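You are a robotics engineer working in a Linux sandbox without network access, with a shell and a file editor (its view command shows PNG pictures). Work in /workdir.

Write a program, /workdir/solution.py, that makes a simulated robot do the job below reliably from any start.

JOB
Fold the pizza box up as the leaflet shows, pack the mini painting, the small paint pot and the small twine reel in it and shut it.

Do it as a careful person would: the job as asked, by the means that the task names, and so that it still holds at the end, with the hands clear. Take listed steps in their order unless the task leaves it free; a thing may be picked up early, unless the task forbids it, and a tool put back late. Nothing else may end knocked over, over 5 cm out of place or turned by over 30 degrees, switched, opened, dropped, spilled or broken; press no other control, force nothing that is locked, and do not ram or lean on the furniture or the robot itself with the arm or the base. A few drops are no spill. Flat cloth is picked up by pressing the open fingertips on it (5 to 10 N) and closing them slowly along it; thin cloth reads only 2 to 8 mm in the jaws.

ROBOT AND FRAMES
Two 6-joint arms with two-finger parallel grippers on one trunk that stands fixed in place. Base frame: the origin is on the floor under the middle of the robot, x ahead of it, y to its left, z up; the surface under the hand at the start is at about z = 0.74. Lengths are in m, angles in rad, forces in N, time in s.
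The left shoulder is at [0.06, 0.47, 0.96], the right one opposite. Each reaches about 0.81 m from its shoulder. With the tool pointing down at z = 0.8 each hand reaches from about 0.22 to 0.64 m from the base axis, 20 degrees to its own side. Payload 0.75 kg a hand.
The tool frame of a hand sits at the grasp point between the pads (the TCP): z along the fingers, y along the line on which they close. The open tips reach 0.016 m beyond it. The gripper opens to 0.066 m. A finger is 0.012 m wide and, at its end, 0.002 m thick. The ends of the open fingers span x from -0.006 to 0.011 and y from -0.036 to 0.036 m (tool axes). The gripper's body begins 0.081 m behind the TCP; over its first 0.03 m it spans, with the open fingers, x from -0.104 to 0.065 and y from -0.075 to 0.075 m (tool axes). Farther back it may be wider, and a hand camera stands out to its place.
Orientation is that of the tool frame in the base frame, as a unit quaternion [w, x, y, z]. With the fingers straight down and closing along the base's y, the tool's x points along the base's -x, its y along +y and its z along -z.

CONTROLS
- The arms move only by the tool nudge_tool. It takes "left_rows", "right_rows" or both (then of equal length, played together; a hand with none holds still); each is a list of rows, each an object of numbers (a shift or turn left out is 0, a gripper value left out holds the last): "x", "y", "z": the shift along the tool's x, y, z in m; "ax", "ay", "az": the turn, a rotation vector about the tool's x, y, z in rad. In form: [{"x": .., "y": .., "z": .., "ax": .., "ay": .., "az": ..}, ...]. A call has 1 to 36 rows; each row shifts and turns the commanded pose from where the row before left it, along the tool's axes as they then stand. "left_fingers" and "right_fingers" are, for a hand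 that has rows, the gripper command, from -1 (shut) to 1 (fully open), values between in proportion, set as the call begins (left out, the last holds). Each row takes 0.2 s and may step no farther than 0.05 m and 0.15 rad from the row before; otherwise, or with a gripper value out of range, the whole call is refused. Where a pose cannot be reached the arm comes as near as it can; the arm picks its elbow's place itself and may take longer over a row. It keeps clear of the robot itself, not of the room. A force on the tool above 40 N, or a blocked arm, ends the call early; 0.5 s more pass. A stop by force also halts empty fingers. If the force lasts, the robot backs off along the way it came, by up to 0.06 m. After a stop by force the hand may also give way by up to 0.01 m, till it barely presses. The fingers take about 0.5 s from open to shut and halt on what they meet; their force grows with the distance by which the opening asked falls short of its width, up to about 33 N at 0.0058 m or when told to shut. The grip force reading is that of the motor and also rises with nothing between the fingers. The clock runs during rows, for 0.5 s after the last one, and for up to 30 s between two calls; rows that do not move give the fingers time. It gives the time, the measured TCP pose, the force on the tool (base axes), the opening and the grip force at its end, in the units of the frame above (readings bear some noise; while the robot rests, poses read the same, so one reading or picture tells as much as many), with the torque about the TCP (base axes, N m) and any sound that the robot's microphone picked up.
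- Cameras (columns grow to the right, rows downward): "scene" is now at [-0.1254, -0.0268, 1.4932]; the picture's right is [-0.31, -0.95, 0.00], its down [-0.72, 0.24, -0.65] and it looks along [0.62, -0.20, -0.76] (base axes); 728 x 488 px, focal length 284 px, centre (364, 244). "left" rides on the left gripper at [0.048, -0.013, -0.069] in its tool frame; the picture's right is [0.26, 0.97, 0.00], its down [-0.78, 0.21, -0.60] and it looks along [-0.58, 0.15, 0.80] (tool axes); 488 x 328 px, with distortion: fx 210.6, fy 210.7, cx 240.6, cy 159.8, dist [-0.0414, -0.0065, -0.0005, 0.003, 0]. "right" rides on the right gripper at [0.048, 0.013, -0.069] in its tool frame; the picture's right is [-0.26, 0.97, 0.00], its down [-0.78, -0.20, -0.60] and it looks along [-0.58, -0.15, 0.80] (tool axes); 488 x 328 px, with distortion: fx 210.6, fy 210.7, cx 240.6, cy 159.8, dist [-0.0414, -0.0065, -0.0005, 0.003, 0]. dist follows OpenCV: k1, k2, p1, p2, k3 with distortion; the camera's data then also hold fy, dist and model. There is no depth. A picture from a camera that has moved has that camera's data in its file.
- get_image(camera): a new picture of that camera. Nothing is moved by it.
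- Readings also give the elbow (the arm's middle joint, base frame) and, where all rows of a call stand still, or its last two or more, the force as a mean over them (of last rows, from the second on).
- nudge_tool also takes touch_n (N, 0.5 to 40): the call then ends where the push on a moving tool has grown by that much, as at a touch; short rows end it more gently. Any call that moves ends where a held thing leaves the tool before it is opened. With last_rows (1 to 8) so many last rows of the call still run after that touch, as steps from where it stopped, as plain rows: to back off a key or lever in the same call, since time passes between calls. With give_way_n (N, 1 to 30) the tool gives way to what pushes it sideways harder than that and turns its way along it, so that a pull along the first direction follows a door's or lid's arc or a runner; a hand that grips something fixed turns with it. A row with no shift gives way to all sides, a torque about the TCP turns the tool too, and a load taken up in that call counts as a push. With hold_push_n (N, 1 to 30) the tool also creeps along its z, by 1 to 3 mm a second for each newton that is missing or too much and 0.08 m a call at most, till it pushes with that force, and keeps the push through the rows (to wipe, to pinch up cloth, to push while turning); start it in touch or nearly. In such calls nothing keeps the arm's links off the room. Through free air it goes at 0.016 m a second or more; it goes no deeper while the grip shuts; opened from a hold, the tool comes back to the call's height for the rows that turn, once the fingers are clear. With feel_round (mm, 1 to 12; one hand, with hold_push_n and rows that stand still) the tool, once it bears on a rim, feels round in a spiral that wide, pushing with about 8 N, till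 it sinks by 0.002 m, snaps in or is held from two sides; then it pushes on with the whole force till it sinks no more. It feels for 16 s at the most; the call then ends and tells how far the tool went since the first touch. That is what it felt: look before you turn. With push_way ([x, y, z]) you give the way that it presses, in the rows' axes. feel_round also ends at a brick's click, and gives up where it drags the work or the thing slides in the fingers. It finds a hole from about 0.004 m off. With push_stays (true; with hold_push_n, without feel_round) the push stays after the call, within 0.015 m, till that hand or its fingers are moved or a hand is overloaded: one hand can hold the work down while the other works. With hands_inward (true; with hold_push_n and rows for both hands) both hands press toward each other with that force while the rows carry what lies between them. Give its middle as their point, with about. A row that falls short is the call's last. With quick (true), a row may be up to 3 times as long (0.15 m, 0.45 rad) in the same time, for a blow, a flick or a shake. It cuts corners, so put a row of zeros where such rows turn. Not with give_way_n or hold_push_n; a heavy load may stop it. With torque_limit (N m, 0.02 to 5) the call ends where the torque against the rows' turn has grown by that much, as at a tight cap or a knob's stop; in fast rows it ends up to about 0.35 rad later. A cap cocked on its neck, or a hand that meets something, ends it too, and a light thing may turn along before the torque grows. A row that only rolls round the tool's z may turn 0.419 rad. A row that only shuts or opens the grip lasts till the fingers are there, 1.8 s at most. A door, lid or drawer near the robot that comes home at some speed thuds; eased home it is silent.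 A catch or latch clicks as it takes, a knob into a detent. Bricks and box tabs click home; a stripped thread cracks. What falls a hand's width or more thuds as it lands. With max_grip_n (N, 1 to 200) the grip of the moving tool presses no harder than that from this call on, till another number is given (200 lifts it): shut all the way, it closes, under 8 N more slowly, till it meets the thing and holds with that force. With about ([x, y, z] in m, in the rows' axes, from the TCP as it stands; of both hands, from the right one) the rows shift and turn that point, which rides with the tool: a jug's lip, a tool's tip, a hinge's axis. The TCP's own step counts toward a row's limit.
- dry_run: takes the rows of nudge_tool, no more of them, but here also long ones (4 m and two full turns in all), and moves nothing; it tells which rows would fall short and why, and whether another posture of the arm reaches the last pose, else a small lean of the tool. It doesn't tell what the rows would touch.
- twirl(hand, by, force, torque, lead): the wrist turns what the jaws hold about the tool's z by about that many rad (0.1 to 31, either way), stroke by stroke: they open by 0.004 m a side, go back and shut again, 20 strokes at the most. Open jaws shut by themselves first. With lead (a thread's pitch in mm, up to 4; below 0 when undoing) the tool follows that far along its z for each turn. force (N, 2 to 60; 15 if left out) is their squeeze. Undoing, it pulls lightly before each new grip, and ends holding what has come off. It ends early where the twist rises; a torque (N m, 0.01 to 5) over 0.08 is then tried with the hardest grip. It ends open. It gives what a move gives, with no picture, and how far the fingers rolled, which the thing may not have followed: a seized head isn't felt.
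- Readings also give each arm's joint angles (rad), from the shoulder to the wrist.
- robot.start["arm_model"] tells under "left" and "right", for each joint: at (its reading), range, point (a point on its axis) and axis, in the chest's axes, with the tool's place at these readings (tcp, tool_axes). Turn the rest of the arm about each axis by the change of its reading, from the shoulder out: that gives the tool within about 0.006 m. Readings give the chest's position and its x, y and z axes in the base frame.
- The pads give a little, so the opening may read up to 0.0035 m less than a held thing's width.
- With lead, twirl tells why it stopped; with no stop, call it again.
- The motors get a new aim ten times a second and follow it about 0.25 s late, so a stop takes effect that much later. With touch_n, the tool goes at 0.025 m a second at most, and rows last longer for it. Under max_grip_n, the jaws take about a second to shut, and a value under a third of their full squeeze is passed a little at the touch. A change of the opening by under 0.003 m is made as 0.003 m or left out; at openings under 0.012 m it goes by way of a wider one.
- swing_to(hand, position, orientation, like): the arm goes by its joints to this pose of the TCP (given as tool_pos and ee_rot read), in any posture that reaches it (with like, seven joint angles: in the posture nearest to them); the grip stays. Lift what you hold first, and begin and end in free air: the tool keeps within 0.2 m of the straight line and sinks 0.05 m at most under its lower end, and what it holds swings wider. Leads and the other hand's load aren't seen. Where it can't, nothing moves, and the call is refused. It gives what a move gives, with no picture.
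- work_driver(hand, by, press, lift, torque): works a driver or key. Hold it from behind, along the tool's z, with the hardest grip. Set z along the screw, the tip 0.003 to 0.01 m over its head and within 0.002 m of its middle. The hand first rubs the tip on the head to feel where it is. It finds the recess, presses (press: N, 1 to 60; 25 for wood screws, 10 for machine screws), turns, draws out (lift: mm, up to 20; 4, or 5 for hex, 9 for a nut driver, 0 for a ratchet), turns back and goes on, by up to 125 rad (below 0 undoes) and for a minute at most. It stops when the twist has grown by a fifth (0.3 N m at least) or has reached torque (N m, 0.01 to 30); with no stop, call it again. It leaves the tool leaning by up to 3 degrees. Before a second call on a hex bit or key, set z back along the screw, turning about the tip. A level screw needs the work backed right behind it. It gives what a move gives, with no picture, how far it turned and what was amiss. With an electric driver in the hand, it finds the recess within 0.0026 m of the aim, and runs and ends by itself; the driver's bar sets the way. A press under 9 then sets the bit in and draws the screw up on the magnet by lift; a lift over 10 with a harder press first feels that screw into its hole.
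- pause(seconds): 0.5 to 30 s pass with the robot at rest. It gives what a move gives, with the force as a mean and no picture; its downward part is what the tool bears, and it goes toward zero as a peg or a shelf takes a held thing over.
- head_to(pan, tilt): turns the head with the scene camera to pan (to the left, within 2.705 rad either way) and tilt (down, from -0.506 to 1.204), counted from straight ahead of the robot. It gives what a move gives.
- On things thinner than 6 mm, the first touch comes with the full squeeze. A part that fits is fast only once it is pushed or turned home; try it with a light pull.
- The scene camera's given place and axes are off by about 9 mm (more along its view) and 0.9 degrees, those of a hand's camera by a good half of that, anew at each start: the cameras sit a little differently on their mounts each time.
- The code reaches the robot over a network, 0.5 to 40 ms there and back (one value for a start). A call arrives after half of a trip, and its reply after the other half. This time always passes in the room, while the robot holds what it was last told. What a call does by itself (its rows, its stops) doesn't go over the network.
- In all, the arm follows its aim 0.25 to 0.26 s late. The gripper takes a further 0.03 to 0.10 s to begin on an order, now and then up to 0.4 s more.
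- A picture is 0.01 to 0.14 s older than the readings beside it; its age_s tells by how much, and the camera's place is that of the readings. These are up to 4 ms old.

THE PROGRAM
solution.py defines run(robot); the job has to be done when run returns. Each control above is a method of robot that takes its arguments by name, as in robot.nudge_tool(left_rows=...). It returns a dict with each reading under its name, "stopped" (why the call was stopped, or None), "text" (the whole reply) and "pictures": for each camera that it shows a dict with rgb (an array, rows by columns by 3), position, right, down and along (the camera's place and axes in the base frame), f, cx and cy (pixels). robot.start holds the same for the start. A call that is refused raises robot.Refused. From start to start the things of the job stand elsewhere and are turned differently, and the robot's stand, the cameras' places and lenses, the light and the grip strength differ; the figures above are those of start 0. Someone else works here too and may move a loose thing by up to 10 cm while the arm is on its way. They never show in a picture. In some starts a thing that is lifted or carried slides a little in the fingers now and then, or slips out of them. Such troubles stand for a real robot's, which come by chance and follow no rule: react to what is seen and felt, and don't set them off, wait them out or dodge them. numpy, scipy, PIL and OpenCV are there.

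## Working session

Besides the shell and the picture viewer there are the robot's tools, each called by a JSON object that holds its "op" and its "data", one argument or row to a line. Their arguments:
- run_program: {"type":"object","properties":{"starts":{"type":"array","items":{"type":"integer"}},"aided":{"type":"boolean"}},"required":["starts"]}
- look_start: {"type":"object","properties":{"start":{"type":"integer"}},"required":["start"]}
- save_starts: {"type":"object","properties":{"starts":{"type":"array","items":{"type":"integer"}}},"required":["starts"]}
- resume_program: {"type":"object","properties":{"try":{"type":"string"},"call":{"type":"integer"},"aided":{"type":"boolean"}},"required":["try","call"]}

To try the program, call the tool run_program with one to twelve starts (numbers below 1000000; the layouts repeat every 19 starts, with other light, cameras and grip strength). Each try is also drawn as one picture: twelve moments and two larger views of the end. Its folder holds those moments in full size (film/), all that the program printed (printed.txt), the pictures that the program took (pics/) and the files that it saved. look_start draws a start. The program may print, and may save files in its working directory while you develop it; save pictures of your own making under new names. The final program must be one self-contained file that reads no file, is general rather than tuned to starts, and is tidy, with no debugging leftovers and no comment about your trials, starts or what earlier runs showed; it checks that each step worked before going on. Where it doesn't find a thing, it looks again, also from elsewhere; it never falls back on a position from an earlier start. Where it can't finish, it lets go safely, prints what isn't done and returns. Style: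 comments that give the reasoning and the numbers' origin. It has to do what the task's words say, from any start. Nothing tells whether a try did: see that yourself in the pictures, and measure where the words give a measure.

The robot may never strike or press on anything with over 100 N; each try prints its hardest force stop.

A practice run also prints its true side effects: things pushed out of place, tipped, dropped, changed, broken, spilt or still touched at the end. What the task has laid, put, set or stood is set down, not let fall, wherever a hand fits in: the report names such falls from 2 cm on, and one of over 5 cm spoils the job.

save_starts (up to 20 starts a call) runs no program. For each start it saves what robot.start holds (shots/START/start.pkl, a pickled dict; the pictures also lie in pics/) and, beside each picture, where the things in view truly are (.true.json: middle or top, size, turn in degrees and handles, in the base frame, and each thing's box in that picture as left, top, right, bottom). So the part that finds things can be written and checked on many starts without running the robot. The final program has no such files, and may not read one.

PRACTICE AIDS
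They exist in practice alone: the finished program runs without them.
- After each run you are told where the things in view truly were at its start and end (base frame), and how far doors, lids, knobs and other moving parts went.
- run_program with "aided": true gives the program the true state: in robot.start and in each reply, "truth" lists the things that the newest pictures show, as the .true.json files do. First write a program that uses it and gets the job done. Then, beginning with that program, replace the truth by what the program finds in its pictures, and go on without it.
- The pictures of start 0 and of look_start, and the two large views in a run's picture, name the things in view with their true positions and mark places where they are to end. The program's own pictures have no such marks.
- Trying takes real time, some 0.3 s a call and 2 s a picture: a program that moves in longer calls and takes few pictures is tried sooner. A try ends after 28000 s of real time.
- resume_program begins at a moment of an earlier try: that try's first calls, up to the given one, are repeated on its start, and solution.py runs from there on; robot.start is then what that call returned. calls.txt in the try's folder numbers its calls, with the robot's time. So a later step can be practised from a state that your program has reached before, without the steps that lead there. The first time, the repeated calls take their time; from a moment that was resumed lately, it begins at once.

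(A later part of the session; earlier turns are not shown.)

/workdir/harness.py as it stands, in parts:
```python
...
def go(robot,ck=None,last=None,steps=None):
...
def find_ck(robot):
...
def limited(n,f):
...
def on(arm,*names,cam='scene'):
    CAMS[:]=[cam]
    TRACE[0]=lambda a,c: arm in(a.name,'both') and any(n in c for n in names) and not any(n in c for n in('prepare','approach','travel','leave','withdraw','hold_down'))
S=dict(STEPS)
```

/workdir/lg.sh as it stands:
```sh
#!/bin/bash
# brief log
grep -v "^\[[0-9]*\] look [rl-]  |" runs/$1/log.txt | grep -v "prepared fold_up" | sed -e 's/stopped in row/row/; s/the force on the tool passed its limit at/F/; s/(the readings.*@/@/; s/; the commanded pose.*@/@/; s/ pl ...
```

```bash
cd /workdir; cat src/b_arm.py; cat src/d_room.py
```

```text
# ---------------------------------------------------------------- the arms

# Link lengths and joint ranges, read off robot.start["arm_model"] with all joints turned to 0.
UPPER_ARM = np.array([0.0595, 0.0, 0.3])
FOREARM = 0.3
WRIST_TO_TCP = 0.1997
JOINT_LOW = np.array([-3.054, -1.815, 0.035, -3.054, -1.832, -3.054])
JOINT_HIGH = np.array([3.054, 1.221, 3.106, 3.054, 2.199, 3.054])
STIFFNESS = np.array([50.0, 290.0, 240.0, 78.0, 45.0, 15.0])   # N m/rad, from pressing on the table
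OPEN = 0.066                    # widest opening (given)
TIP = np.array([0.0027, 0.0, 0.017])    # middle of the fingertips in the tool frame

# The three straight edges of a finger's outline in its hand's picture (tool frame, y counted
# from the finger's pad), triangulated from pictures at several openings: the outer edge, the tip
# and the inner edge.
FINGER_EDGES = np.array([[[14.88, 17.51, -20.0], [7.54, 2.41, 15.86]],
                         [[7.54, 0.10, 15.86], [-2.18, 0.10, 15.89]],
                         [[-2.18, 0.10, 15.89], [-14.98, 3.60, -20.0]]]) * MM


def finger_outline(width):
    """Points on both fingers' outlines, their edges' directions and the fingers' sides."""
    points, directions, sides = [], [], []
    for side in (1, -1):
        mirror = np.array([1, side, 1])
        for (a, b), n in zip(FINGER_EDGES, (10, 6, 10)):
            for s in np.linspace(0.15, 0.85, n):
                points.append((a + (b - a) * s) * mirror + [0, side * width / 2, 0])
                directions.append(unit(b - a) * mirror)
                sides.append(side)
    return np.array(points), np.array(directions), np.array(sides)


class Arm:
    """Kinematics of one arm, with the errors of its readings once they have been measured.

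    Joints are counted waist, shoulder, elbow, forearm roll, wrist pitch, tool roll, all
    right-handed (the left arm's readings count its rolls the other way round)."""

    def __init__(self, name, start):
        self.name = name
        self.sign = 1 if name == "right" else -1
        self.shoulder = np.array([0.06, -0.47 * self.sign, 0.96])
        self.offsets = np.zeros(6)      # true joint angles less their readings, where it works now
        self.usual_offsets = np.zeros(6)    # the same on average
        self.mount = np.zeros(6)        # the camera's true place on the hand less the given one
        self.read(start)
        p, R = self.forward(self.joints)
        seen = Camera.of(start["pictures"][name])
        self.given_camera = Camera(R.T @ seen.R, R.T @ (seen.t - p), seen.lens)
        self.aim = self.joints.copy()   # the joint angles last commanded
        self.goal = self.joints.copy()  # the true joint angles last asked for
        self.heading = np.zeros(6)      # the way each joint last turned
        self.lost = False               # after a stop the command is known only roughly

    def read(self, reply):
        j = reply[self.name + "_joint angles"]
        s = self.sign
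        self.joints = np.array([s * j[0], j[1], j[3], s * j[4], j[5], s * j[6]])
        # The position is read five times finer than the joints' rounding gives it: use that.
        missing = np.array(reply[self.name + "_tool_pos"]) - self.forward(self.joints)[0]
        self.joints[:3] += np.linalg.lstsq(self.jacobian(self.joints)[:, :3], missing, rcond=0.05)[0]
        self.width = reply[self.name + "_width"]
        self.squeeze = reply[self.name + "_grip_force"]
        self.force = np.linalg.norm(reply[self.name + "_contact_force"])

    def links(self, q):
        """The turns of upper arm, forearm and hand, and the elbow and wrist; q may be an array of postures."""
        upper = rot_z(q[..., 0]) @ rot_y(q[..., 1])
        fore = upper @ rot_y(q[..., 2]) @ rot_z(q[..., 3])
        elbow = self.shoulder + upper @ UPPER_ARM
        return upper, fore, fore @ rot_y(q[..., 4]) @ rot_z(q[..., 5]), elbow, elbow + fore[..., 2] * FOREARM

    def forward(self, q):
        _, _, hand, _, wrist = self.links(q)
        return wrist + hand[..., 2] * WRIST_TO_TCP, hand

    def frames(self, q):
        """The tool's pose, and the joints' axes with a point on each."""
        upper, fore, hand, elbow, wrist = self.links(q)
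        axes = np.array([UP, upper[:, 1], upper[:, 1], fore[:, 2], fore[:, 1], hand[:, 2]])
        pivots = np.array([self.shoulder, self.shoulder, elbow, wrist, wrist, wrist])
        return wrist + hand[:, 2] * WRIST_TO_TCP, hand, axes, pivots

    def hull(self, q, width):
        """Points on the hand's outside in one or more postures."""
        p, R = self.forward(q)
        return p[..., None, :] + hand_hull(width) @ np.swapaxes(R, -1, -2)

    def jacobian(self, q, point=np.zeros(3)):
        p, R, axes, pivots = self.frames(q)
        return np.cross(axes, p + R @ point - pivots).T

    def inverse(self, p, R):
        """True joint angles (elbow up, wrist bent down) for a tool pose, or for arrays of them.

        Out of reach the elbow comes out bent backward, the more the farther: see ease."""
        w = p - R[..., 2] * WRIST_TO_TCP - self.shoulder
        a, b = np.linalg.norm(UPPER_ARM), FOREARM
        cosine = ((w * w).sum(-1) - a * a - b * b) / (2 * a * b)
        bend = np.arccos(np.clip(cosine, -1, 1)) - np.maximum(cosine - 1, 0)
        crank = np.arctan2(UPPER_ARM[0], UPPER_ARM[2])
        waist = np.arctan2(w[..., 1], w[..., 0])
        shoulder = (np.arctan2(np.hypot(w[..., 0], w[..., 1]), w[..., 2])
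                    - np.arctan2(b * np.sin(bend), a + b * np.cos(bend)) - crank)
        elbow = bend + crank
        M = np.swapaxes(rot_z(waist) @ rot_y(shoulder + elbow), -1, -2) @ R
        return np.stack([waist, shoulder, elbow, np.arctan2(M[..., 1, 2], M[..., 0, 2]),
                         np.arccos(np.clip(M[..., 2, 2], -1, 1)),
                         np.arctan2(M[..., 2, 1], -M[..., 2, 0])], -1)

    def ease(self, q):
        """How far (rad) postures are from the joints' stops, a straight elbow and a straight wrist."""
        q = q - self.offsets
        return np.minimum(np.minimum(q - JOINT_LOW, JOINT_HIGH - q).min(-1),
                          np.minimum(q[..., 2] - 0.45, q[..., 4] - 0.2))

    def reach(self, p, R):
        """The posture for a pose that the arm is really to take."""
        q = self.inverse(p, R)
        if self.ease(q) < -0.2:
            raise Stuck("the %s arm does not reach" % self.name)
        return q

    def pose(self):
        """Where the tool truly is."""
        return self.forward(self.joints + self.offsets)

    def camera(self, q):
        return self.given_camera.moved(self.mount).carried(*self.forward(q))

    def correct(self, offsets):
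        self.goal = self.goal + offsets - self.offsets
        self.offsets = offsets

    def lag(self, q, heading):
        """By how much the command has to lead the joints, as measured over a few hundred moves.

        Friction holds each joint back by a fixed angle; shoulder and elbow also sag and rub
        more the more weight they carry."""
        p, _, _, pivots = self.frames(q)
        out = np.hypot(*(np.array([pivots[2], pivots[3], p]) - self.shoulder)[:, :2].T)
        load = out @ [6.9, 7.8, 3.4]    # N m at the shoulder, from the links' weights
        sag = np.array([0, -0.0028 * load, -0.0053, 0, -0.001, 0])
        rub = np.array([0.0024, 0.0055 + 0.0012 * load, 0.0072, 0.0033, 0.0037, 0.003])
        return sag + rub * heading

    def pressing(self, p, R, point, force, before, most=32):
        """The posture that puts the tool's `point` at p, and the strain that pushes with force.

        The force reading includes the joints' friction, up to 25 N of it, and a call ends at
        40 N. So a hand that bears on something gets only half of its lead for friction, on the
        way from the posture `before`, and the push is cut to what keeps the reading at `most` N."""
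        q = self.reach(p - R @ point, R)
        J = self.jacobian(q, point)
        lead = (self.lag(q, self.new_heading(q - before)) - self.lag(q, 0)) / 2
        read = np.linalg.solve(np.vstack([J, self.frames(q)[2].T]).T, STIFFNESS * lead)[:3]
        shares = np.linspace(1, 0.3, 36)
        fits = np.linalg.norm(shares[:, None] * force + read, axis=1) <= most
        force = force * (shares[fits.argmax()] if fits.any() else shares[-1])
        return q, J.T @ force / STIFFNESS - lead

    def new_heading(self, turn):
        return np.where(np.abs(turn) > 0.0008, np.sign(turn), self.heading)


def finger(side, width):
    """The inner edge of one fingertip, in the tool frame."""
    return TIP + [0, side * width / 2, 0]


def hand_hull(width):
    """Points on the hand's outside (tool frame), from its given size and from side pictures."""
    points = []
    for z, x0, x1, thick in ((16, -2, 8, 2.4), (-2, -9, 11, 10), (-20, -15, 15, 17.5), (-45, -20, 34, 24),
                             (-75, -20, 34, 24)):
        points += [(x, s * (width / MM / 2 + t), z) for x in (x0, x1) for s in (1, -1) for t in (0, thick)]
    points += itertools.product((-22, 22), (-75, -35, 35, 75), (-81, -111))     # rail
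    points += itertools.product((-104, -65), (-25, 25), (-81, -135))            # housing at its back
    points += itertools.product((40, 65), (-25, 25), (-58, -85))                # camera
    points += itertools.product((-32, 32), (-32, 32), (-150, -190, -230))       # wrist
    return np.array(points) * MM


def between(start, end, step=0.02, turn=0.1):
    """Poses along a straight move, at most `step` m and `turn` rad apart, without the first."""
    (p0, R0), (p1, R1) = start, end
    way = rotvec(R1 @ R0.T)
    n = int(max(1, np.ceil(np.linalg.norm(p1 - p0) / step), np.ceil(np.linalg.norm(way) / turn)))
    return [(p0 + (p1 - p0) * i / n, rot(way * i / n) @ R0) for i in range(1, n + 1)]


class Hands:
    """Moves the true tools, by turning wished poses into rows for nudge_tool."""

    def __init__(self, robot):
        self.robot = robot
        self.arms = {name: Arm(name, robot.start) for name in HANDS}
        self.heard = ""

    def note(self, reply):
        for arm in self.arms.values():
            arm.read(reply)
        self.heard += reply["text"]
        return reply

    def shot(self, name):
        picture = self.robot.get_image(camera=name)["pictures"][name]
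        arm = self.arms.get(name)
        return Shot(name, picture, arm.joints.copy(), arm.width) if arm else Shot(name, picture)

    def swing(self, arm, p, R):
        """The one move to an absolute pose: afterwards the commanded pose is known exactly."""
        x, y, z, w = Rotation.from_matrix(R).as_quat()
        q = arm.inverse(p, R)
        like = [arm.sign * q[0], q[1], 0.0, q[2], arm.sign * q[3], q[4], arm.sign * q[5]]
        self.note(self.robot.swing_to(hand=arm.name, position=p.tolist(), orientation=[w, x, y, z],
                                      like=[float(a) for a in like]))
        arm.aim, arm.goal, arm.lost = q, arm.joints + arm.offsets, False

    def rows(self, arm, postures):
        """Rows that take the true joints through the postures, each a q or a (q, strain); and whose each row is."""
        p0, R0 = arm.forward(arm.aim)
        rows, owners = [], []
        for k, q in enumerate(postures):
            q, strain = q if isinstance(q, tuple) else (q, np.zeros(6))
            arm.heading = arm.new_heading(q - arm.goal)
            arm.goal = q
            arm.aim = q + strain - arm.offsets + arm.lag(q, arm.heading)
            for p, R in between((p0, R0), arm.forward(arm.aim), 0.048, 0.145):
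                values = np.r_[R0.T @ (p - p0), rotvec(R0.T @ R)]
                rows.append(dict(zip(("x", "y", "z", "ax", "ay", "az"), values.tolist())))
                owners.append(k)
                p0, R0 = p, R
        return rows, owners

    def play(self, arm, postures, width=None, **options):
        """Takes an arm through true postures; width is an opening set at the start."""
        rows, owners = self.rows(arm, postures)
        if width is not None:
            options[arm.name + "_fingers"] = float(np.clip(2 * width / OPEN - 1, -1, 1))
        for first in range(0, len(rows), 36):
            reply = self.note(self.robot.nudge_tool(**{arm.name + "_rows": rows[first:first + 36]}, **options))
            # What a row falls short by is dropped from the command, and a stop resets both hands'.
            arm.lost |= "out of reach" in reply["text"]
            if reply["stopped"]:
                for each in self.arms.values():
                    each.aim, each.goal = each.joints + each.lag(each.joints, 0), each.joints + each.offsets
                    each.heading, each.lost = np.zeros(6), True
                if "left the tool" not in reply["stopped"]:
                    raise Stopped(reply["stopped"])
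                row = re.search(r"in row (\d+)", reply["stopped"])
                raise Slipped(postures[owners[min(first + int(row[1]), len(rows)) - 1 if row else -1]:])

    def move(self, arm, poses, width=None, step=0.012, turn=0.1, **options):
        """Straight moves through poses (p, R), `step` m and `turn` rad a row."""
        path = [arm.forward(arm.goal)]
        for pose in poses:
            path += between(path[-1], pose, step, turn)
        self.play(arm, [arm.reach(*pose) for pose in path[1:]], width, **options)

    def grip(self, arm, width, **options):
        """Sets the opening and gives the fingers the second that they may need."""
        self.play(arm, [arm.goal] * 3, width, **options)


# ---------------------------------------------------------------- the things round the box

PLATE_FRONT, PLATE_TOP = 0.18, 0.845    # the robot keeps its hands this clear of its own base plate
TRAY = np.array([0.135, 0.055])         # half length and width
TRAY_TOP = TABLE + 0.025                # with the things on it
# The leaflet is an A3 sheet that leans back by about 30 degrees. On a top view at FIGURES_AT its two
# large pictures of the shut box measure 63 square cm each; they lie this far behind its foot and
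# to the left of its middle.
LEAFLET_HALF, LEAFLET_LEAN, LEAFLET_TOP = 0.21, 30, TABLE + 0.265
FIGURES_AT, FIGURE_AREA, FIGURES = TABLE + 0.04, 0.0063, np.array([[0.0351, 0.101], [0.0295, -0.102]])


def rectangle(half):
    return np.array([[1, 1], [1, -1], [-1, -1], [-1, 1]]) * half


def circle(radius):
    a = np.linspace(0, 2 * np.pi, 32, endpoint=False)
    return radius * np.column_stack([np.cos(a), np.sin(a)])


def turned_shapes(polygons, turns, cell, ring):
    """Templates for best_match: the polygons at each of the turns (degrees), with a ring round them."""
    half = int(max(np.linalg.norm(p, axis=1).max() for p in polygons) / cell) + ring + 2
    return {turn: ringed(drawn([p @ rot_z(turn)[:2, :2].T for p in polygons], cell, half), ring)
            for turn in np.radians(turns)}


def local(points, place):
    """Horizontal coordinates of points in the frame of a thing at place (x, y, turn)."""
    return (points[..., :2] - place[:2]) @ rot_z(place[2])[:2, :2]


class Room:
    """What the hands and the box have to keep clear of, from a scene picture without the arms."""

    CELL = 0.003
    XS, YS = np.arange(0.1, 0.95, CELL), np.arange(-0.9, 0.7, CELL)

    def __init__(self, shot, camera, box):
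        view = level_view(shot.rgb, camera, self.XS, self.YS, TABLE + 0.008)
        light, tint = view.mean(-1), tint_of(view)
        # The tray is bluish grey; whatever else is not bare table may be a thing on it.
        bare = (np.abs(tint) < 0.04) & (light > 0.78)
        votes = ((tint < -0.035) & (light > 0.52) & (light < 0.85)) - 1.0 * bare
        tray, fit = best_match(votes, self.XS, self.YS,
                               turned_shapes([rectangle(TRAY)], range(-90, 90, 2), self.CELL, 4))
        self.tray = tray if fit > 0.45 else None
        self.leaflet = self.find_leaflet(level_view(shot.rgb, camera, self.XS, self.YS, FIGURES_AT))

        # The table, or what is seen of it, ends at the first row or column with no bare spot.
        ends = (bare[:, np.abs(self.YS - box.place[1]) < 0.5].mean(1) < 0.08) & (self.XS < box.place[0])
        self.near_edge = self.XS[np.flatnonzero(ends).max(initial=0)]
        ends = ((light > 0.75)[np.abs(self.XS - 0.4) < 0.12].mean(0) < 0.3) & (self.YS < box.place[1] - 0.3)
        self.right_edge = self.YS[np.flatnonzero(ends).max(initial=0)]

    def find_leaflet(self, view):
        """The middle of the leaflet's foot and its turn."""
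        _, _, sizes, middles = cv2.connectedComponentsWithStats((tint_of(view) > 0.12).astype(np.uint8))
        spots = middles[:, ::-1] * self.CELL + [self.XS[0], self.YS[0]]
        spots = spots[np.abs(sizes[:, 4] * self.CELL ** 2 / FIGURE_AREA - 1) < 0.3]
        apart = FIGURES[0] - FIGURES[1]
        for left, right in itertools.permutations(spots, 2):
            turn = wrap(np.arctan2(*(left - right)[::-1]) - np.arctan2(*apart[::-1]))
            if abs(np.linalg.norm(left - right) - np.linalg.norm(apart)) < 0.012 and abs(turn) < 0.8:
                return np.r_[left - rot_z(turn)[:2, :2] @ FIGURES[0], turn]
        return None

    def on_table(self, points):
        return np.minimum(points[..., 0] - self.near_edge, points[..., 1] - self.right_edge)

    @staticmethod
    def from_plate(points):
        z = points[..., 2]      # the flat card passes under it
        return np.where(z > TABLE + 0.012, np.maximum(points[..., 0] - PLATE_FRONT, z - PLATE_TOP), 1.0)

    def room_at(self, points):
        """How far points are from the base plate, the tray and the leaflet (below 0 inside)."""
        z = points[..., 2]
        tray = np.maximum((np.abs(local(points, self.tray)) - TRAY).max(-1), z - TRAY_TOP)
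        behind, aside = np.moveaxis(local(points, self.leaflet), -1, 0)
        leaflet = np.maximum((z - TABLE) * sind(LEAFLET_LEAN) - behind * cosd(LEAFLET_LEAN),
                             np.maximum(np.abs(aside) - LEAFLET_HALF, z - LEAFLET_TOP))
        return np.minimum(self.from_plate(points), np.minimum(tray, leaflet))
```

```bash
cd /workdir; ./lg.sh 085_start1 130 | head -150
```

```text
CHECKPOINT cal call 36 t=84 real 37 cpu 6
[51] look r fS=12 fFE=-0 fBE=-0 | at [348. -50. -35.] share 0.97
 [59] STOPPED row 1 (right hand): the held thing left the tool@ fold_up:1497 leave:1446 step:1382
[66] look r fS=31 fFE=-0 fBE=1 | at [337. -46. -35.] share 0.98
 resync r [ 0. -2. -2.]
[90] look r fS=75 fFE=0 fBE=1 | at [332. -44. -34.] share 0.96
[111] look r fS=86 fFE=-11 fBE=-11 | at [325. -39. -33.] share 0.94
CHECKPOINT fs call 111 t=180 real 83 cpu 10
[111] shift clamp [91.6 0. 28. ] from [325. -39. -33.] to [ 384. -172. -28.]
[136] look r nS=7(-4) nFE=1 nBE=1 | at [ 384. -171. -29.] share 0.98
[149] look r nS=32(-3) nFE=1 nBE=-3(-3) | at [ 393. -180. -30.] share 0.93
[172] look r nS=73 nFE=-1 nBE=-0 | at [ 396. -182. -30.] share 0.90
[195] look r nS=18(-5) nFE=1 nBE=-0 | at [ 428. -189. -25.] share 0.89
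[195] shift clamp [91.6 0. 28. ] from [ 428. -189. -25.] to [ 392. -220. -20.]
[205] look - nS=15(-8) | at [ 393. -218. -20.] share 0.86
[208] look r nS=18(-5) | at [ 393. -218. -20.] share 0.92
[223] look r nS=39(-3) nFE=0 nBE=-1 | at [ 398. -217. -20.] share 0.90
 [233] STOPPED row 1 (right hand): the held thing left the tool@ fold:1431 close_on:1428 step:1382
[246] look r nS=79 nFE=-10 nBE=-11 | at [ 398. -218. -20.] share 0.93
CHECKPOINT ns call 246 t=349 real 172 cpu 21
[246] shift clamp [91.6 0. 28. ] from [ 398. -218. -20.] to [ 416. -112. -16.]
 resync r [-2. 0. 0.]
 resync l [0. 0. 0.]
[266] prepared fold_ear: 0 rooms [21.1 17.8] box 23.0
[281] look r nS=76 nBE=94 | at [ 413. -121. -16.] share 0.93
CHECKPOINT e1 call 281 t=407 real 201 cpu 24
[289] prepared fold_ear: 0 rooms [22. 17.5] box 24.4
[304] look r fS=81 fBE=95 | at [ 414. -120. -16.] share 0.93
CHECKPOINT e2 call 304 t=440 real 220 cpu 25
[304] shift clamp [91.6 0. 28. ] from [ 414. -120. -16.] to [ 344. -172. -16.]
[315] look - fS=87 | at [ 345. -171. -16.] share 0.99
[323] prepared fold_ear: 1 rooms [21.2 21.8] box 42.2
[338] look r fS=81 fFE=94 | at [ 345. -171. -16.] share 0.97
CHECKPOINT e3 call 338 t=501 real 251 cpu 29
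[338] shift clamp [-91.6 0. 28. ] from [ 345. -171. -16.] to [ 448. -172. 0.]
[352] look l nBE=97(+4) | at [ 447. -170. 0.] share 0.95
[357] prepared fold_ear: 0 rooms [15.6 13.2] box 12.8
[372] look r nS=75 nFE=90 | at [ 446. -169. 0.] share 0.98
CHECKPOINT e4 call 372 t=563 real 283 cpu 32
[372] shift clamp [-91.6 0. 28. ] from [ 446. -169. 0.] to [ 448. -100. -8.]
[391] prepared raise_front: 0 rooms [21.6] box 10.6
[404] look l nS=71(-3) F=-1 T=1 I=1 | at [451. -99. -8.] share 0.93
[412] prepared raise_front: 0 rooms [21.6] box 10.5
[425] look l F=33(-3) T=11 I=7(+4) | at [ 452. -101. -9.] share 0.92
CHECKPOINT rf call 425 t=645 real 327 cpu 38
[425] shift clamp [-91.6 0. 28. ] from [ 452. -101. -9.] to [376. -76. 0.]
[429] look r I=8(+5) | at [ 452. -101. -9.] share 0.96
[436] look - nS=77(-4) F=31(-4) I=9(+5) | at [378. -74. -0.] share 0.95
[439] look r F=31(-5) I=9(+6) | at [378. -74. -0.] share 0.94
[443] look l I=4 | at [378. -74. -0.] share 0.95
[444] prepared roll_front: 0 rooms [18.8] box 41.7
 [452] STOPPED row 2 (left hand): F 44 N @ roll_front:1625
[457] look l F=58 T=34(+10)!! I=23(-10)!! | at [379. -76. -0.] share 0.92
 resync r [-2. -1. -3.]
[461] look r T=33(+9)!! I=23(-11)!! | at [379. -76. -0.] share 0.95
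 resync l [-1. 0. -2.]
[466] look l F=49 T=33(+9)!! I=23(-11)!! | at [378. -77. -0.] share 0.93
[467] prepared roll_front: 0 rooms [18.2] box 42.7
 [477] STOPPED row 2 (left hand): the held thing left the tool@ roll_front:1628
 [480] STOPPED row 2 (left hand): the held thing left the tool@ roll_front:1628
[523] look l nFE=93(+7) F=48(-4) T=50(+15)!! I=57(-15)!! | at [379. -79. -1.] share 0.96
 resync r [-1. -0. -3.]
[527] look r nFE=92(+6) fBE=97(+5) T=49(+15)!! I=57(-15)!! | at [379. -79. -1.] share 0.95
 resync l [ 2. 1. -3.]
[532] look l nFE=92(+6) F=47(-4) T=49(+15)!! I=59(-13)!! | at [379. -79. -1.] share 0.94
[533] prepared roll_front: 0 rooms [17.6] box 45.8
 [542] STOPPED row 2 (left hand): F 40 N @ roll_front:1625
[547] look l F=45(-6) T=45(+27)!! I=62(-10)!! | at [380. -79. -2.] share 0.92
 resync r [-1. -1. -3.]
[551] look r fBE=97(+4) F=46(-5) T=39(+21)!! I=54(-18)!! | at [380. -79. -2.] share 0.95
 resync l [-2. -1. -2.]
[556] look l F=47(-5) T=38(+20)!! I=54(-18)!! | at [380. -79. -2.] share 0.93
[557] prepared roll_front: 0 rooms [17.5] box 45.3
 [566] STOPPED row 2 (left hand): F 41 N @ roll_front:1625
[571] look l F=40(-12)!! T=53(+35)!! I=61(-11)!! | at [381. -78. -2.] share 0.91
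 resync r [-1. -1. -3.]
[575] look r fBE=98(+5) F=43(-8)!! T=46(+28)!! I=53(-19)!! | at [381. -78. -2.] share 0.94
 resync l [-0. 0. -1.]
[580] look l fBE=93 F=47(-5) T=42(+25)!! I=50(-22)!! | at [381. -78. -2.] share 0.95
[581] prepared roll_front: 0 rooms [17.5] box 44.4
 [590] STOPPED row 2 (left hand): F 42 N @ roll_front:1625
[595] look l nFE=87(-4) F=37(-15)!! T=55(+37)!! I=60(-12)!! | at [383. -77. -2.] share 0.92
 resync r [-2. -1. -2.]
[599] look r nFE=88(-4) fBE=98(+6) F=38(-14)!! T=53(+35)!! I=59(-13)!! | at [383. -77. -2.] share 0.93
 resync l [-0. -1. 2.]
[604] look l fBE=93 F=46(-6) T=45(+26)!! I=49(-23)!! | at [383. -78. -2.] share 0.94
[605] prepared roll_front: 0 rooms [17.3] box 43.4
 [614] STOPPED row 2 (left hand): F 40 N @ roll_front:1625
[619] look l F=43(-9)!! T=50(+31)!! I=60(-12)!! | at [383. -78. -2.] share 0.93
 resync r [-0. -1. -3.]
[623] look r F=46(-6) T=43(+25)!! I=52(-20)!! | at [383. -78. -2.] share 0.95
 resync l [0. 1. 1.]
[628] look l F=47(-5) T=41(+23)!! I=51(-21)!! | at [383. -78. -2.] share 0.95
[629] prepared roll_front: 0 rooms [17.2] box 43.0
 [638] STOPPED row 2 (left hand): F 40 N @ roll_front:1625
[643] look l nS=76(-4) F=46(-5) T=42(+18)!! I=58(-14)!! | at [384. -77. -2.] share 0.96
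FAILED in roll Stuck('the inner wall does not click home') 
[644] end fS=86 nS=81 fFE=94 nFE=92 fBE=92 nBE=92 F=52 T=24 I=72 [380. -84. -2.]
```

```bash
cd /workdir; for s in 11 18; do echo == $s; ./lg.sh 085_start$s 120 | sed -n '/CHECKPOINT e4/,$p' | grep -v "resync\|look r\|prepared" | head -34; done; echo == 5; ./lg.sh 085_start5 120 | tail -32
```

```text
== 11
CHECKPOINT e4 call 401 t=594 real 305 cpu 35
[401] shift clamp [91.6 0. 28. ] from [ 464. -184. -4.] to [ 336. -220. -4.]
[433] look l F=-1 T=4 I=2 | at [ 340. -219. -4.] share 0.97
 [443] STOPPED row 3 (right hand): F 45 N @ raise_front:1578 hold_down:1205
[447] look l F=-1 T=5 I=2 | at [ 341. -218. -4.] share 0.96
 [461] STOPPED row 7 (right hand): F 41 N @ raise_front:1581
[465] look l F=-2 T=4 I=3(+3) | at [ 343. -219. -4.] share 0.94
 [479] STOPPED row 6 (right hand): F 42 N @ raise_front:1581
[483] look l F=-2 T=5 I=3(+3) | at [ 344. -218. -4.] share 0.94
[506] look l F=37 T=5 I=6(+4) | at [ 344. -219. -4.] share 0.97
CHECKPOINT rf call 506 t=726 real 376 cpu 48
[506] shift clamp [91.6 0. 28. ] from [ 344. -219. -4.] to [ 312. -100. 8.]
[517] look - I=6(+5) | at [ 313. -102. 8.] share 0.94
 [533] STOPPED row 2 (left hand): the held thing left the tool@ roll_front:1625
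 [538] STOPPED row 2 (left hand): the held thing left the tool@ roll_front:1628
 [567] STOPPED row 1 (right hand): F 40 N @ roll_front:1632 click_home:1647
[571] look l fFE=93(+4) nFE=95(+7) F=48(-4) T=52(+15)!! I=57(-15)!! | at [311. -91. 8.] share 0.91
[571] shift clamp [91.6 0. 28. ] from [311. -91. 8.] to [ 320. -124. -4.]
[584] look - fFE=93(+4) T=51(+14)!! I=56(-15)!! | at [ 322. -125. -4.] share 0.96
[591] look l fFE=93(+4) T=50(+14)!! I=58(-13)!! | at [ 322. -125. -4.] share 0.94
 [602] STOPPED row 2 (left hand): F 40 N @ roll_front:1628
[607] look l nS=77(-5) F=47(-5) T=44(+19)!! I=57(-14)!! | at [ 324. -124. -4.] share 0.96
[616] look l T=41(+17)!! I=56(-16)!! | at [ 324. -124. -4.] share 0.93
 [627] STOPPED row 2 (left hand): F 49 N @ roll_front:1628
[632] look l nS=77(-4) F=47(-5) T=43(+19)!! I=57(-14)!! | at [ 325. -124. -4.] share 0.95
[641] look l T=41(+17)!! I=55(-16)!! | at [ 324. -124. -4.] share 0.94
 [651] STOPPED row 2 (left hand): F 40 N @ roll_front:1625
[656] look l nS=77(-4) F=48(-5) T=44(+19)!! I=57(-15)!! | at [ 326. -124. -4.] share 0.95
[665] look l F=49(-4) T=41(+17)!! I=55(-16)!! | at [ 325. -124. -4.] share 0.93
 [675] STOPPED row 2 (left hand): F 40 N @ roll_front:1625
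[680] look l nS=77(-5) F=47(-5) T=45(+20)!! I=56(-15)!! | at [ 327. -123. -4.] share 0.94
[689] look l T=42(+18)!! I=54(-17)!! | at [ 326. -124. -4.] share 0.93
 [700] STOPPED row 2 (left hand): F 45 N @ roll_front:1628
[705] look l nS=77(-4) F=47(-5) T=43(+19)!! I=57(-14)!! | at [ 327. -123. -4.] share 0.95
== 18
CHECKPOINT e4 call 382 t=598 real 303 cpu 35
[382] shift clamp [-91.6 0. 28. ] from [ 496. -182. 8.] to [ 408. -184. 0.]
[393] look - nS=80 nFE=94(+4) | at [ 411. -184. -0.] share 0.95
[400] look l nFE=95(+5) | at [ 411. -184. -0.] share 0.96
[414] look l nFE=95(+5) F=-0 T=1 I=1 | at [ 412. -186. -0.] share 0.95
[421] look l nFE=95(+5) | at [ 412. -186. -0.] share 0.94
[435] look l nFE=95(+5) F=38 T=4(+3) I=2 | at [ 415. -189. -0.] share 0.96
CHECKPOINT rf call 435 t=680 real 345 cpu 41
[435] shift clamp [91.6 0. 28. ] from [ 415. -189. -0.] to [336. -64. 8.]
[446] look - fS=85 | at [336. -62. 8.] share 0.78
[506] look l fFE=94(+6) F=48(-4) T=45(+12)!! I=61(-12)!! | at [341. -62. 7.] share 0.77
[513] look l fFE=94(+6) T=44(+11)!! I=62(-11)!! | at [341. -62. 7.] share 0.78
 [524] STOPPED row 2 (left hand): F 42 N @ roll_front:1628
[529] look l F=47(-5) T=46(+20)!! I=55(-18)!! | at [341. -62. 7.] share 0.76
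[538] look l F=48(-4) T=44(+18)!! I=55(-17)!! | at [341. -62. 7.] share 0.77
 [547] STOPPED row 2 (left hand): the held thing left the tool@ roll_front:1625
 [548] STOPPED row 1 (left hand): the held thing left the tool@ roll_front:1625
[553] look l fFE=94(+4) F=48(-4) T=45(+13)!! I=60(-13)!! | at [345. -78. 6.] share 0.76
[562] look l fFE=94(+4) T=44(+12)!! I=61(-11)!! | at [345. -78. 6.] share 0.78
 [572] STOPPED row 2 (left hand): F 40 N @ roll_front:1625
[577] look l fFE=94(+6) nFE=85(-5) fBE=97(+5) F=49 T=42(+11)!! I=59(-13)!! | at [346. -77. 6.] share 0.79
[586] look l fFE=94(+6) nFE=84(-6) T=43(+11)!! I=62(-11)!! | at [346. -77. 6.] share 0.78
 [595] STOPPED row 2 (left hand): the held thing left the tool@ roll_front:1625
[641] look l fFE=94(+6) nFE=84(-6) F=48(-3) T=46(+13)!! I=60(-13)!! | at [352. -78. 4.] share 0.78
[650] look l fFE=94(+6) nFE=83(-4) T=45(+11)!! I=62(-11)!! | at [352. -78. 4.] share 0.81
 [660] STOPPED row 2 (left hand): F 40 N @ roll_front:1625
[665] look l nS=79(-4) nFE=83(-7) F=46(-6) T=46(+27)!! I=56(-17)!! | at [355. -78. 4.] share 0.75
[674] look l nFE=84(-6) F=47(-5) T=41(+22)!! I=53(-20)!! | at [355. -78. 4.] share 0.80
 [684] STOPPED row 2 (left hand): the held thing left the tool@ roll_front:1625
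 [724] STOPPED row 3 (left hand): F 40 N @ roll_front:1632 click_home:1650
[728] look l nFE=84(-4) F=48(-4) T=49(+16)!! I=58(-15)!! | at [360. -75. 2.] share 0.88
FAILED in roll Stuck('the inner wall does not click home') 
[729] end fS=84 nS=83 fFE=93 nFE=88 fBE=92 nBE=93 F=52 T=33 I=73 [356. -75. 2.]
== 5
[547] look r nS=76(+11)!! | at [ 392. -167. -10.] share 0.82
[554] look - nS=78(-4) | at [ 377. -148. -20.] share 0.98
[557] look l nS=78(-4) | at [ 377. -148. -20.] share 0.95
[561] look r nS=82 | at [ 376. -148. -20.] share 0.97
[562] prepared fold_ear: 0 rooms [8.7 5.9] box 3.6
 [565] right hand out of reach, approached as far as the arm can: row 10 (row 10: joint 6 at its end (1 is at the should
[577] look r nS=81(+16)!! nFE=-4 | at [ 406. -158. -11.] share 0.75
[577] shift clamp [-91.6 0. 28. ] from [ 406. -158. -11.] to [ 376. -148. -20.]
 resync r [-20. -7. 2.]
[582] look r nS=78(+13)!! | at [ 406. -158. -11.] share 0.76
[589] look - nS=78(-4) | at [ 378. -148. -20.] share 0.98
[592] look l nS=78(-4) | at [ 378. -148. -20.] share 0.95
[596] look r nS=82 | at [ 378. -148. -20.] share 0.97
[597] prepared fold_ear: 0 rooms [8.8 5.9] box 1.9
 [600] right hand out of reach, approached as far as the arm can: row 10 (row 10: joint 6 at its end (1 is at the should
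[612] look r nS=82(+16)!! nFE=-4(-3) | at [ 409. -159. -10.] share 0.79
[612] shift clamp [-91.6 0. 28. ] from [ 409. -159. -10.] to [ 376. -148. -20.]
 resync r [-20. -8. 3.]
[617] look r nS=79(+13)!! | at [ 409. -159. -10.] share 0.78
[632] prepared fold_ear: 0 rooms [7.7 4.5] box 1.1
 [635] right hand out of reach, approached as far as the arm can: row 10 (row 10: joint 6 at its end (1 is at the should
[647] look r nS=80(+14)!! nFE=-4 | at [ 411. -155. -10.] share 0.80
[647] shift clamp [-91.6 0. 28. ] from [ 411. -155. -10.] to [ 376. -148. -20.]
 resync r [-20. -7. 3.]
[652] look r nS=77(+12)!! | at [ 411. -155. -10.] share 0.79
[662] look l nS=78(-4) | at [ 377. -147. -19.] share 0.97
[666] look r nS=83 | at [ 377. -147. -19.] share 0.96
[667] prepared fold_ear: 0 rooms [8.3 5.9] box 3.9
 [670] right hand out of reach, approached as far as the arm can: row 10 (row 10: joint 6 at its end (1 is at the should
[682] look r nS=81(+16)!! fFE=86(-6) nFE=-4 | at [ 408. -155. -10.] share 0.77
FAILED in e4 Stuck('the near front ear does not stay in') 
[683] end fS=89 nS=66 fFE=92 nFE=-2 fBE=94 nBE=92 [ 409. -149. -9.]
```

View /workdir/runs/085_start1/sheet.png

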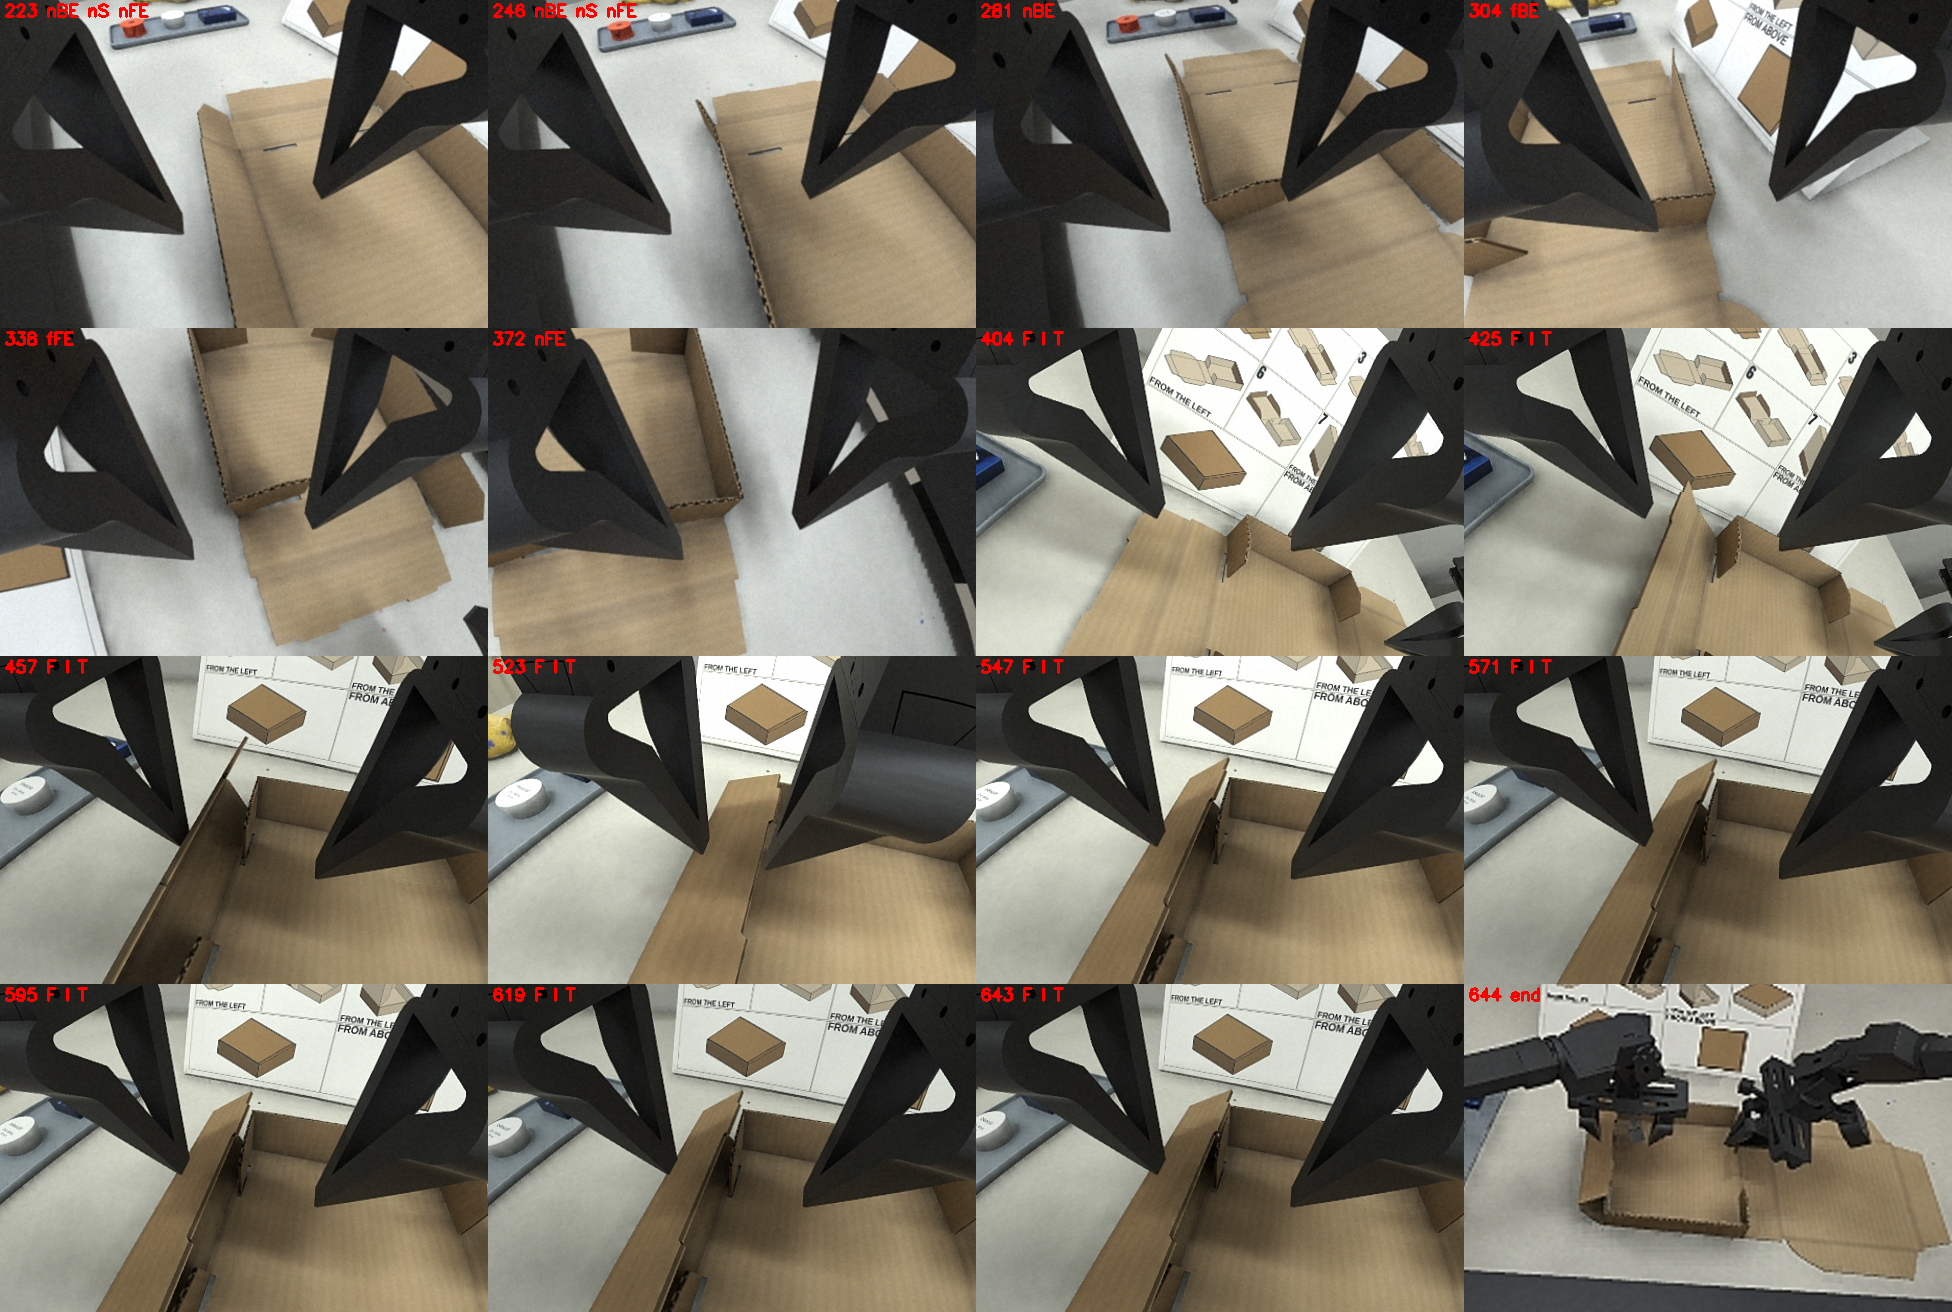

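```bash
cd /workdir; cat solution.py; cat mk.py; cat > solution.py <<'EOF'
import sys; sys.path.insert(0,'/workdir')
from harness import *
def run(robot):
    ck=find_ck(robot).split('ck_')[1]; on('left','roll_front',cam='scene'); go(robot,steps=[(ck,None),('roll',limited(1,S['roll']))])
EOF
cat src/c_box.py | head -120
```

```text
import sys; sys.path.insert(0,'/workdir')
from harness import *
def run(robot): go(robot)
import glob
open('core.py','w').write(''.join(open(f).read() for f in sorted(glob.glob('src/*.py'))))


# ---------------------------------------------------------------- the box

def _panels():
    """The blank's panels in mm, measured on hand-camera pictures of the flat blank.

    The box's frame lies on the table under the middle of the bottom: v (its y) points to the
    front wall, u (its x) to the side that is far from the robot. Each entry: parent, two points
    of the crease (walking from the first to the second, the panel lies to the left), outline."""
    def whole(half):
        return half + [(-u, v) for u, v in reversed(half)]

    panels = {
        "bottom": (None, None, whole([(91.6, 96.5), (91.6, -96.5)])),
        "front": ("bottom", ((-90, 96.5), (90, 96.5)), whole([(92.7, 144.7), (92.7, 96.5)])),
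        "top": ("front", ((-90, 144.7), (90, 144.7)), whole([(88.7, 151.0), (88.9, 144.7)])),
        "inner": ("top", ((-90, 151.0), (90, 151.0)),
                  whole([(34.5, 198.3), (34.5, 201.2), (67.5, 201.2), (67.5, 198.3), (86.2, 198.3),
                         (88.7, 151.0)])),
        "back": ("bottom", ((90, -96.5), (-90, -96.5)), whole([(92.0, -96.5), (92.0, -144.4)])),
        "lid": ("back", ((90, -144.4), (-90, -144.4)), whole([(87.0, -144.4), (87.0, -327.4)])),
        "flap": ("lid", ((90, -327.4), (-90, -327.4)), whole([(82.5, -327.4), (70.6, -367.6)])),
    }
    far = {
        "side": ("bottom", ((91.6, 90), (91.6, -90)),
                 [(91.6, 93.2), (139.6, 93.2), (139.6, -93.2), (91.6, -93.2)]),
        "front ear": ("side", ((90, 93.2), (140, 93.2)),
                      [(94.8, 93.2), (94.8, 153.7), (128, 153.7), (137.8, 134.5), (137.8, 93.2)]),
        "back ear": ("side", ((140, -93.2), (90, -93.2)),
                     [(137.7, -93.2), (137.7, -128.6), (127.8, -148.2), (94.8, -148.2), (94.8, -93.2)]),
        "wing": ("lid", ((87, -150), (87, -320)),
                 [(87, -150.4), (98.4, -154.5), (111, -166.5), (120, -180), (127, -194.4), (127, -305.3),
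                  (87, -321.4)]),
    }
    for name, (parent, crease, outline) in far.items():
        for end, s in (("far ", 1), ("near ", -1)):
            panels[end + name] = (end + parent if parent in far else parent,
                                  [(s * u, v) for u, v in crease][::s],
                                  [(s * u, v) for u, v in outline][::s])
    return panels


def _flat(points, z=0.0):
    """Points of the flat blank (mm) in m, z counted from the middle of the card."""
    return np.column_stack([np.array(points, float) * MM, np.full(len(points), z)])


PANELS = _panels()
NAMES = list(PANELS)
OUTLINES = [_flat(outline) for _, _, outline in PANELS.values()]
HINGES = [(NAMES.index(parent), _flat(crease)) for parent, crease, _ in list(PANELS.values())[1:]]

# Which panel lies where on the flat blank (0 for none, else its number and 1), in 0.3 mm cells.
MAP_CELL, MAP_HALF = 0.0003, 1240
PANEL_MAP = np.max([drawn([outline], MAP_CELL, MAP_HALF) * np.uint8(k + 1)
                    for k, outline in enumerate(OUTLINES)], axis=0)


def panel_at(u, v):
    i, j = (np.clip(x / MAP_CELL + MAP_HALF + 0.5, 0, 2 * MAP_HALF).astype(int) for x in (u, v))
    return PANEL_MAP[i, j].astype(int) - 1


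def _samples(lines):
    """Points 5 mm apart on lines (panel, start, end): the points, 1 mm steps along, their panels."""
    found = [(a + unit(b - a) * s, unit(b - a) * MM, k) for k, a, b in lines
             for s in np.arange(0.003, np.linalg.norm(b - a) - 0.002, 0.005)]
    return tuple(np.array(column) for column in zip(*found))


EDGES = _samples((k, a + UP * z, b + UP * z) for k, outline in enumerate(OUTLINES)
                 for a, b in zip(outline, np.roll(outline, -1, 0)) for z in (CARD / 2, -CARD / 2))
# The front's crease is broken by the slots, and the roll's two creases blur into one.
CREASES = _samples((k, a + (b - a) * 0.08 + UP * CARD / 2, b + (a - b) * 0.08 + UP * CARD / 2)
                   for k, (_, (a, b)) in enumerate(HINGES, 1) if NAMES[k] not in ("front", "top", "inner"))


class Box:
    """The blank at a place (x, y, turn) with its creases at given angles (degrees, 0 for flat)."""

    def __init__(self, place, angles=None):
        self.place = np.array(place, float)
        self.angles = np.zeros(len(NAMES)) if angles is None else angles
        self.R, self.origin = rot_z(place[2]), np.array([place[0], place[1], TABLE])
        turns, shifts = [self.R], [self.origin + UP * CARD / 2]
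        for angle, (parent, (a, b)) in zip(self.angles[1:], HINGES):
            turns.append(turns[parent] @ rot(unit(b - a) * np.radians(angle)) if angle else turns[parent])
            shifts.append(shifts[parent] + (turns[parent] - turns[-1]) @ a)
        self.turns, self.shifts = np.array(turns), np.array(shifts)

    def __getitem__(self, name):
        return self.angles[NAMES.index(name)]

    def bent(self, angles):
        new = self.angles.copy()
        new[[NAMES.index(name) for name in angles]] = list(angles.values())
        return Box(self.place, new)

    def points(self, flat, panels):
        """Points of the flat blank, on the given panels, in the base frame."""
        return (self.turns[panels] @ flat[:, :, None])[:, :, 0] + self.shifts[panels]

    def cloud(self):
        """Points all over the card, about 2 cm apart."""
        u, v = np.mgrid[-0.14:0.141:0.02, -0.36:0.21:0.02].reshape(2, -1)
        on = panel_at(u, v) >= 0
        return self.points(np.vstack([EDGES[0][::4], np.column_stack([u, v, 0 * u])[on]]),
                           np.r_[EDGES[2][::4], panel_at(u, v)[on]])

    def cast(self, eye, rays):
        """The panel that each ray meets first (-1 for none), and after how many ray lengths."""
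        start = ((eye - self.shifts)[:, None] @ self.turns).astype(np.float32)
        way = (rays @ self.turns).astype(np.float32) + np.float32(1e-9)
        nearest = np.full(way.shape[:2], np.inf, np.float32)
        for z in (-CARD / 2, 0.0, CARD / 2):
            s = (z - start[..., 2]) / way[..., 2]
            met = panel_at(start[..., 0] + s * way[..., 0], start[..., 1] + s * way[..., 1])
            hit = (met == np.arange(len(NAMES))[:, None]) & (s > 0)
            nearest = np.where(hit, np.minimum(nearest, s), nearest)
```

{"op": "resume_program", "data": {
  "try": "085_start18",
  "call": 435,
  "aided": true
}}

```text
start 18: the program ran to its end; ended at 785 s after 118 calls; force stops 2, the hardest at 40 N; side effects: none; picture: runs/086_start18/film.png
truly, at the start (base frame, m): pizza box middle [0.5, -0.242, 0.741], turned 178.0 degrees; mini painting middle [0.53, 0.095, 0.752], turned -110.0 degrees; pizza box inside top [0.5, -0.244, 0.743], turned 178.0 degrees; small paint pot middle [0.445, 0.125, 0.754], turned -110.0 degrees; small twine reel middle [0.372, 0.152, 0.754], turned -110.0 degrees; pizza box right side middle [0.384, -0.237, 0.741], turned to 0.0 degrees (shut 90.0, open 0.0); pizza box right front ear middle [0.39, -0.115, 0.741], turned to -0.0 degrees (shut 90.0, open 0.0); pizza box front wall middle [0.505, -0.121, 0.741], turned to -0.0 degrees (shut 90.0, open 0.0); pizza box right back ear middle [0.38, -0.357, 0.741], turned to 0.0 degrees (shut 90.0, open 0.0); pizza box wall top middle [0.506, -0.094, 0.741], turned to -0.0 degrees (shut 90.0, open 0.0); pizza box back wall middle [0.495, -0.363, 0.741], turned to -0.0 degrees (shut 90.0, open 0.0); pizza box inner wall middle [0.507, -0.067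, 0.741], turned to 0.0 degrees (shut 90.0, open 0.0); kit tray middle [0.454, 0.122, 0.745], turned -110.0 degrees; pizza box left side middle [0.615, -0.247, 0.741], turned to 0.0 degrees (shut 90.0, open 0.0); pizza box left front ear middle [0.62, -0.124, 0.741], turned to -0.0 degrees (shut 90.0, open 0.0); pizza box left back ear middle [0.61, -0.367, 0.741], turned to 0.0 degrees (shut 90.0, open 0.0)
truly, at the end (base frame, m): pizza box middle [0.336, -0.063, 0.741], turned -173.0 degrees; mini painting middle [0.53, 0.095, 0.752], turned -110.0 degrees; pizza box inside top [0.336, -0.064, 0.743], turned -173.0 degrees; small paint pot middle [0.445, 0.125, 0.754], turned -110.0 degrees; small twine reel middle [0.372, 0.152, 0.754], turned -110.0 degrees; pizza box inner wall middle [0.323, 0.041, 0.795], turned to 72.5 degrees (shut 90.0, open 0.0); pizza box wall top middle [0.32, 0.063, 0.783], turned to 34.5 degrees (shut 90.0, open 0.0); pizza box front wall middle [0.322, 0.048, 0.76], turned to 51.5 degrees (shut 90.0, open 0.0); pizza box right front ear middle [0.259, 0.022, 0.769], turned to 87.7 degrees (shut 90.0, open 0.0); pizza box left back ear middle [0.414, -0.146, 0.768], turned to 92.4 degrees (shut 90.0, open 0.0); pizza box right back ear middle [0.281, -0.162, 0.769], turned to 93.3 degrees (shut 90.0, open 0.0); pizza box back wall middle [0.351, -0.183, 0.742], turned to 0.0 degrees (shut 90.0, open 0.0); pizza box left side middle [0.429, -0.051, 0.766], turned to 84.2 degrees (shut 90.0, open 0.0); pizza box right side middle [0.242, -0.075, 0.765], turned to 82.7 degrees (shut 90.0, open 0.0); pizza box lid middle [0.366, -0.297, 0.742], turned to -0.0 degrees (shut 90.0, open 0.0); kit tray middle [0.455, 0.122, 0.745], turned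 -110.0 degrees
truly, parts that move: pizza box right side turns from 90 (shut) to 0 (open) degrees: 0 at the start, 0 to 147.3 on the way, 82.7 at the end; pizza box right front ear turns from 90 (shut) to 0 (open) degrees: -0 at the start, -23.2 to 165.5 on the way, 87.7 at the end; pizza box front wall turns from 90 (shut) to 0 (open) degrees: -0 at the start, -0.2 to 92.4 on the way, 51.5 at the end; pizza box right back ear turns from 90 (shut) to 0 (open) degrees: 0 at the start, -23.3 to 172 on the way, 93.3 at the end; pizza box wall top turns from 90 (shut) to 0 (open) degrees: -0 at the start, -0.2 to 63.6 on the way, 34.5 at the end; pizza box back wall turns from 90 (shut) to 0 (open) degrees: -0 at the start, -0.5 to 0.6 on the way, 0 at the end; pizza box inner wall turns from 90 (shut) to 0 (open) degrees: 0 at the start, 0 to 122.1 on the way, 72.5 at the end; pizza box left side turns from 90 (shut) to 0 (open) degrees: 0 at the start, 0 to 145.7 on the way, 84.2 at the end
FAILED in roll Stuck('enough') 
[553] end fS=84 nS=83 fFE=88 nFE=88 fBE=92 nBE=93 F=52 T=34 I=72 [336. -63.   7.]
```

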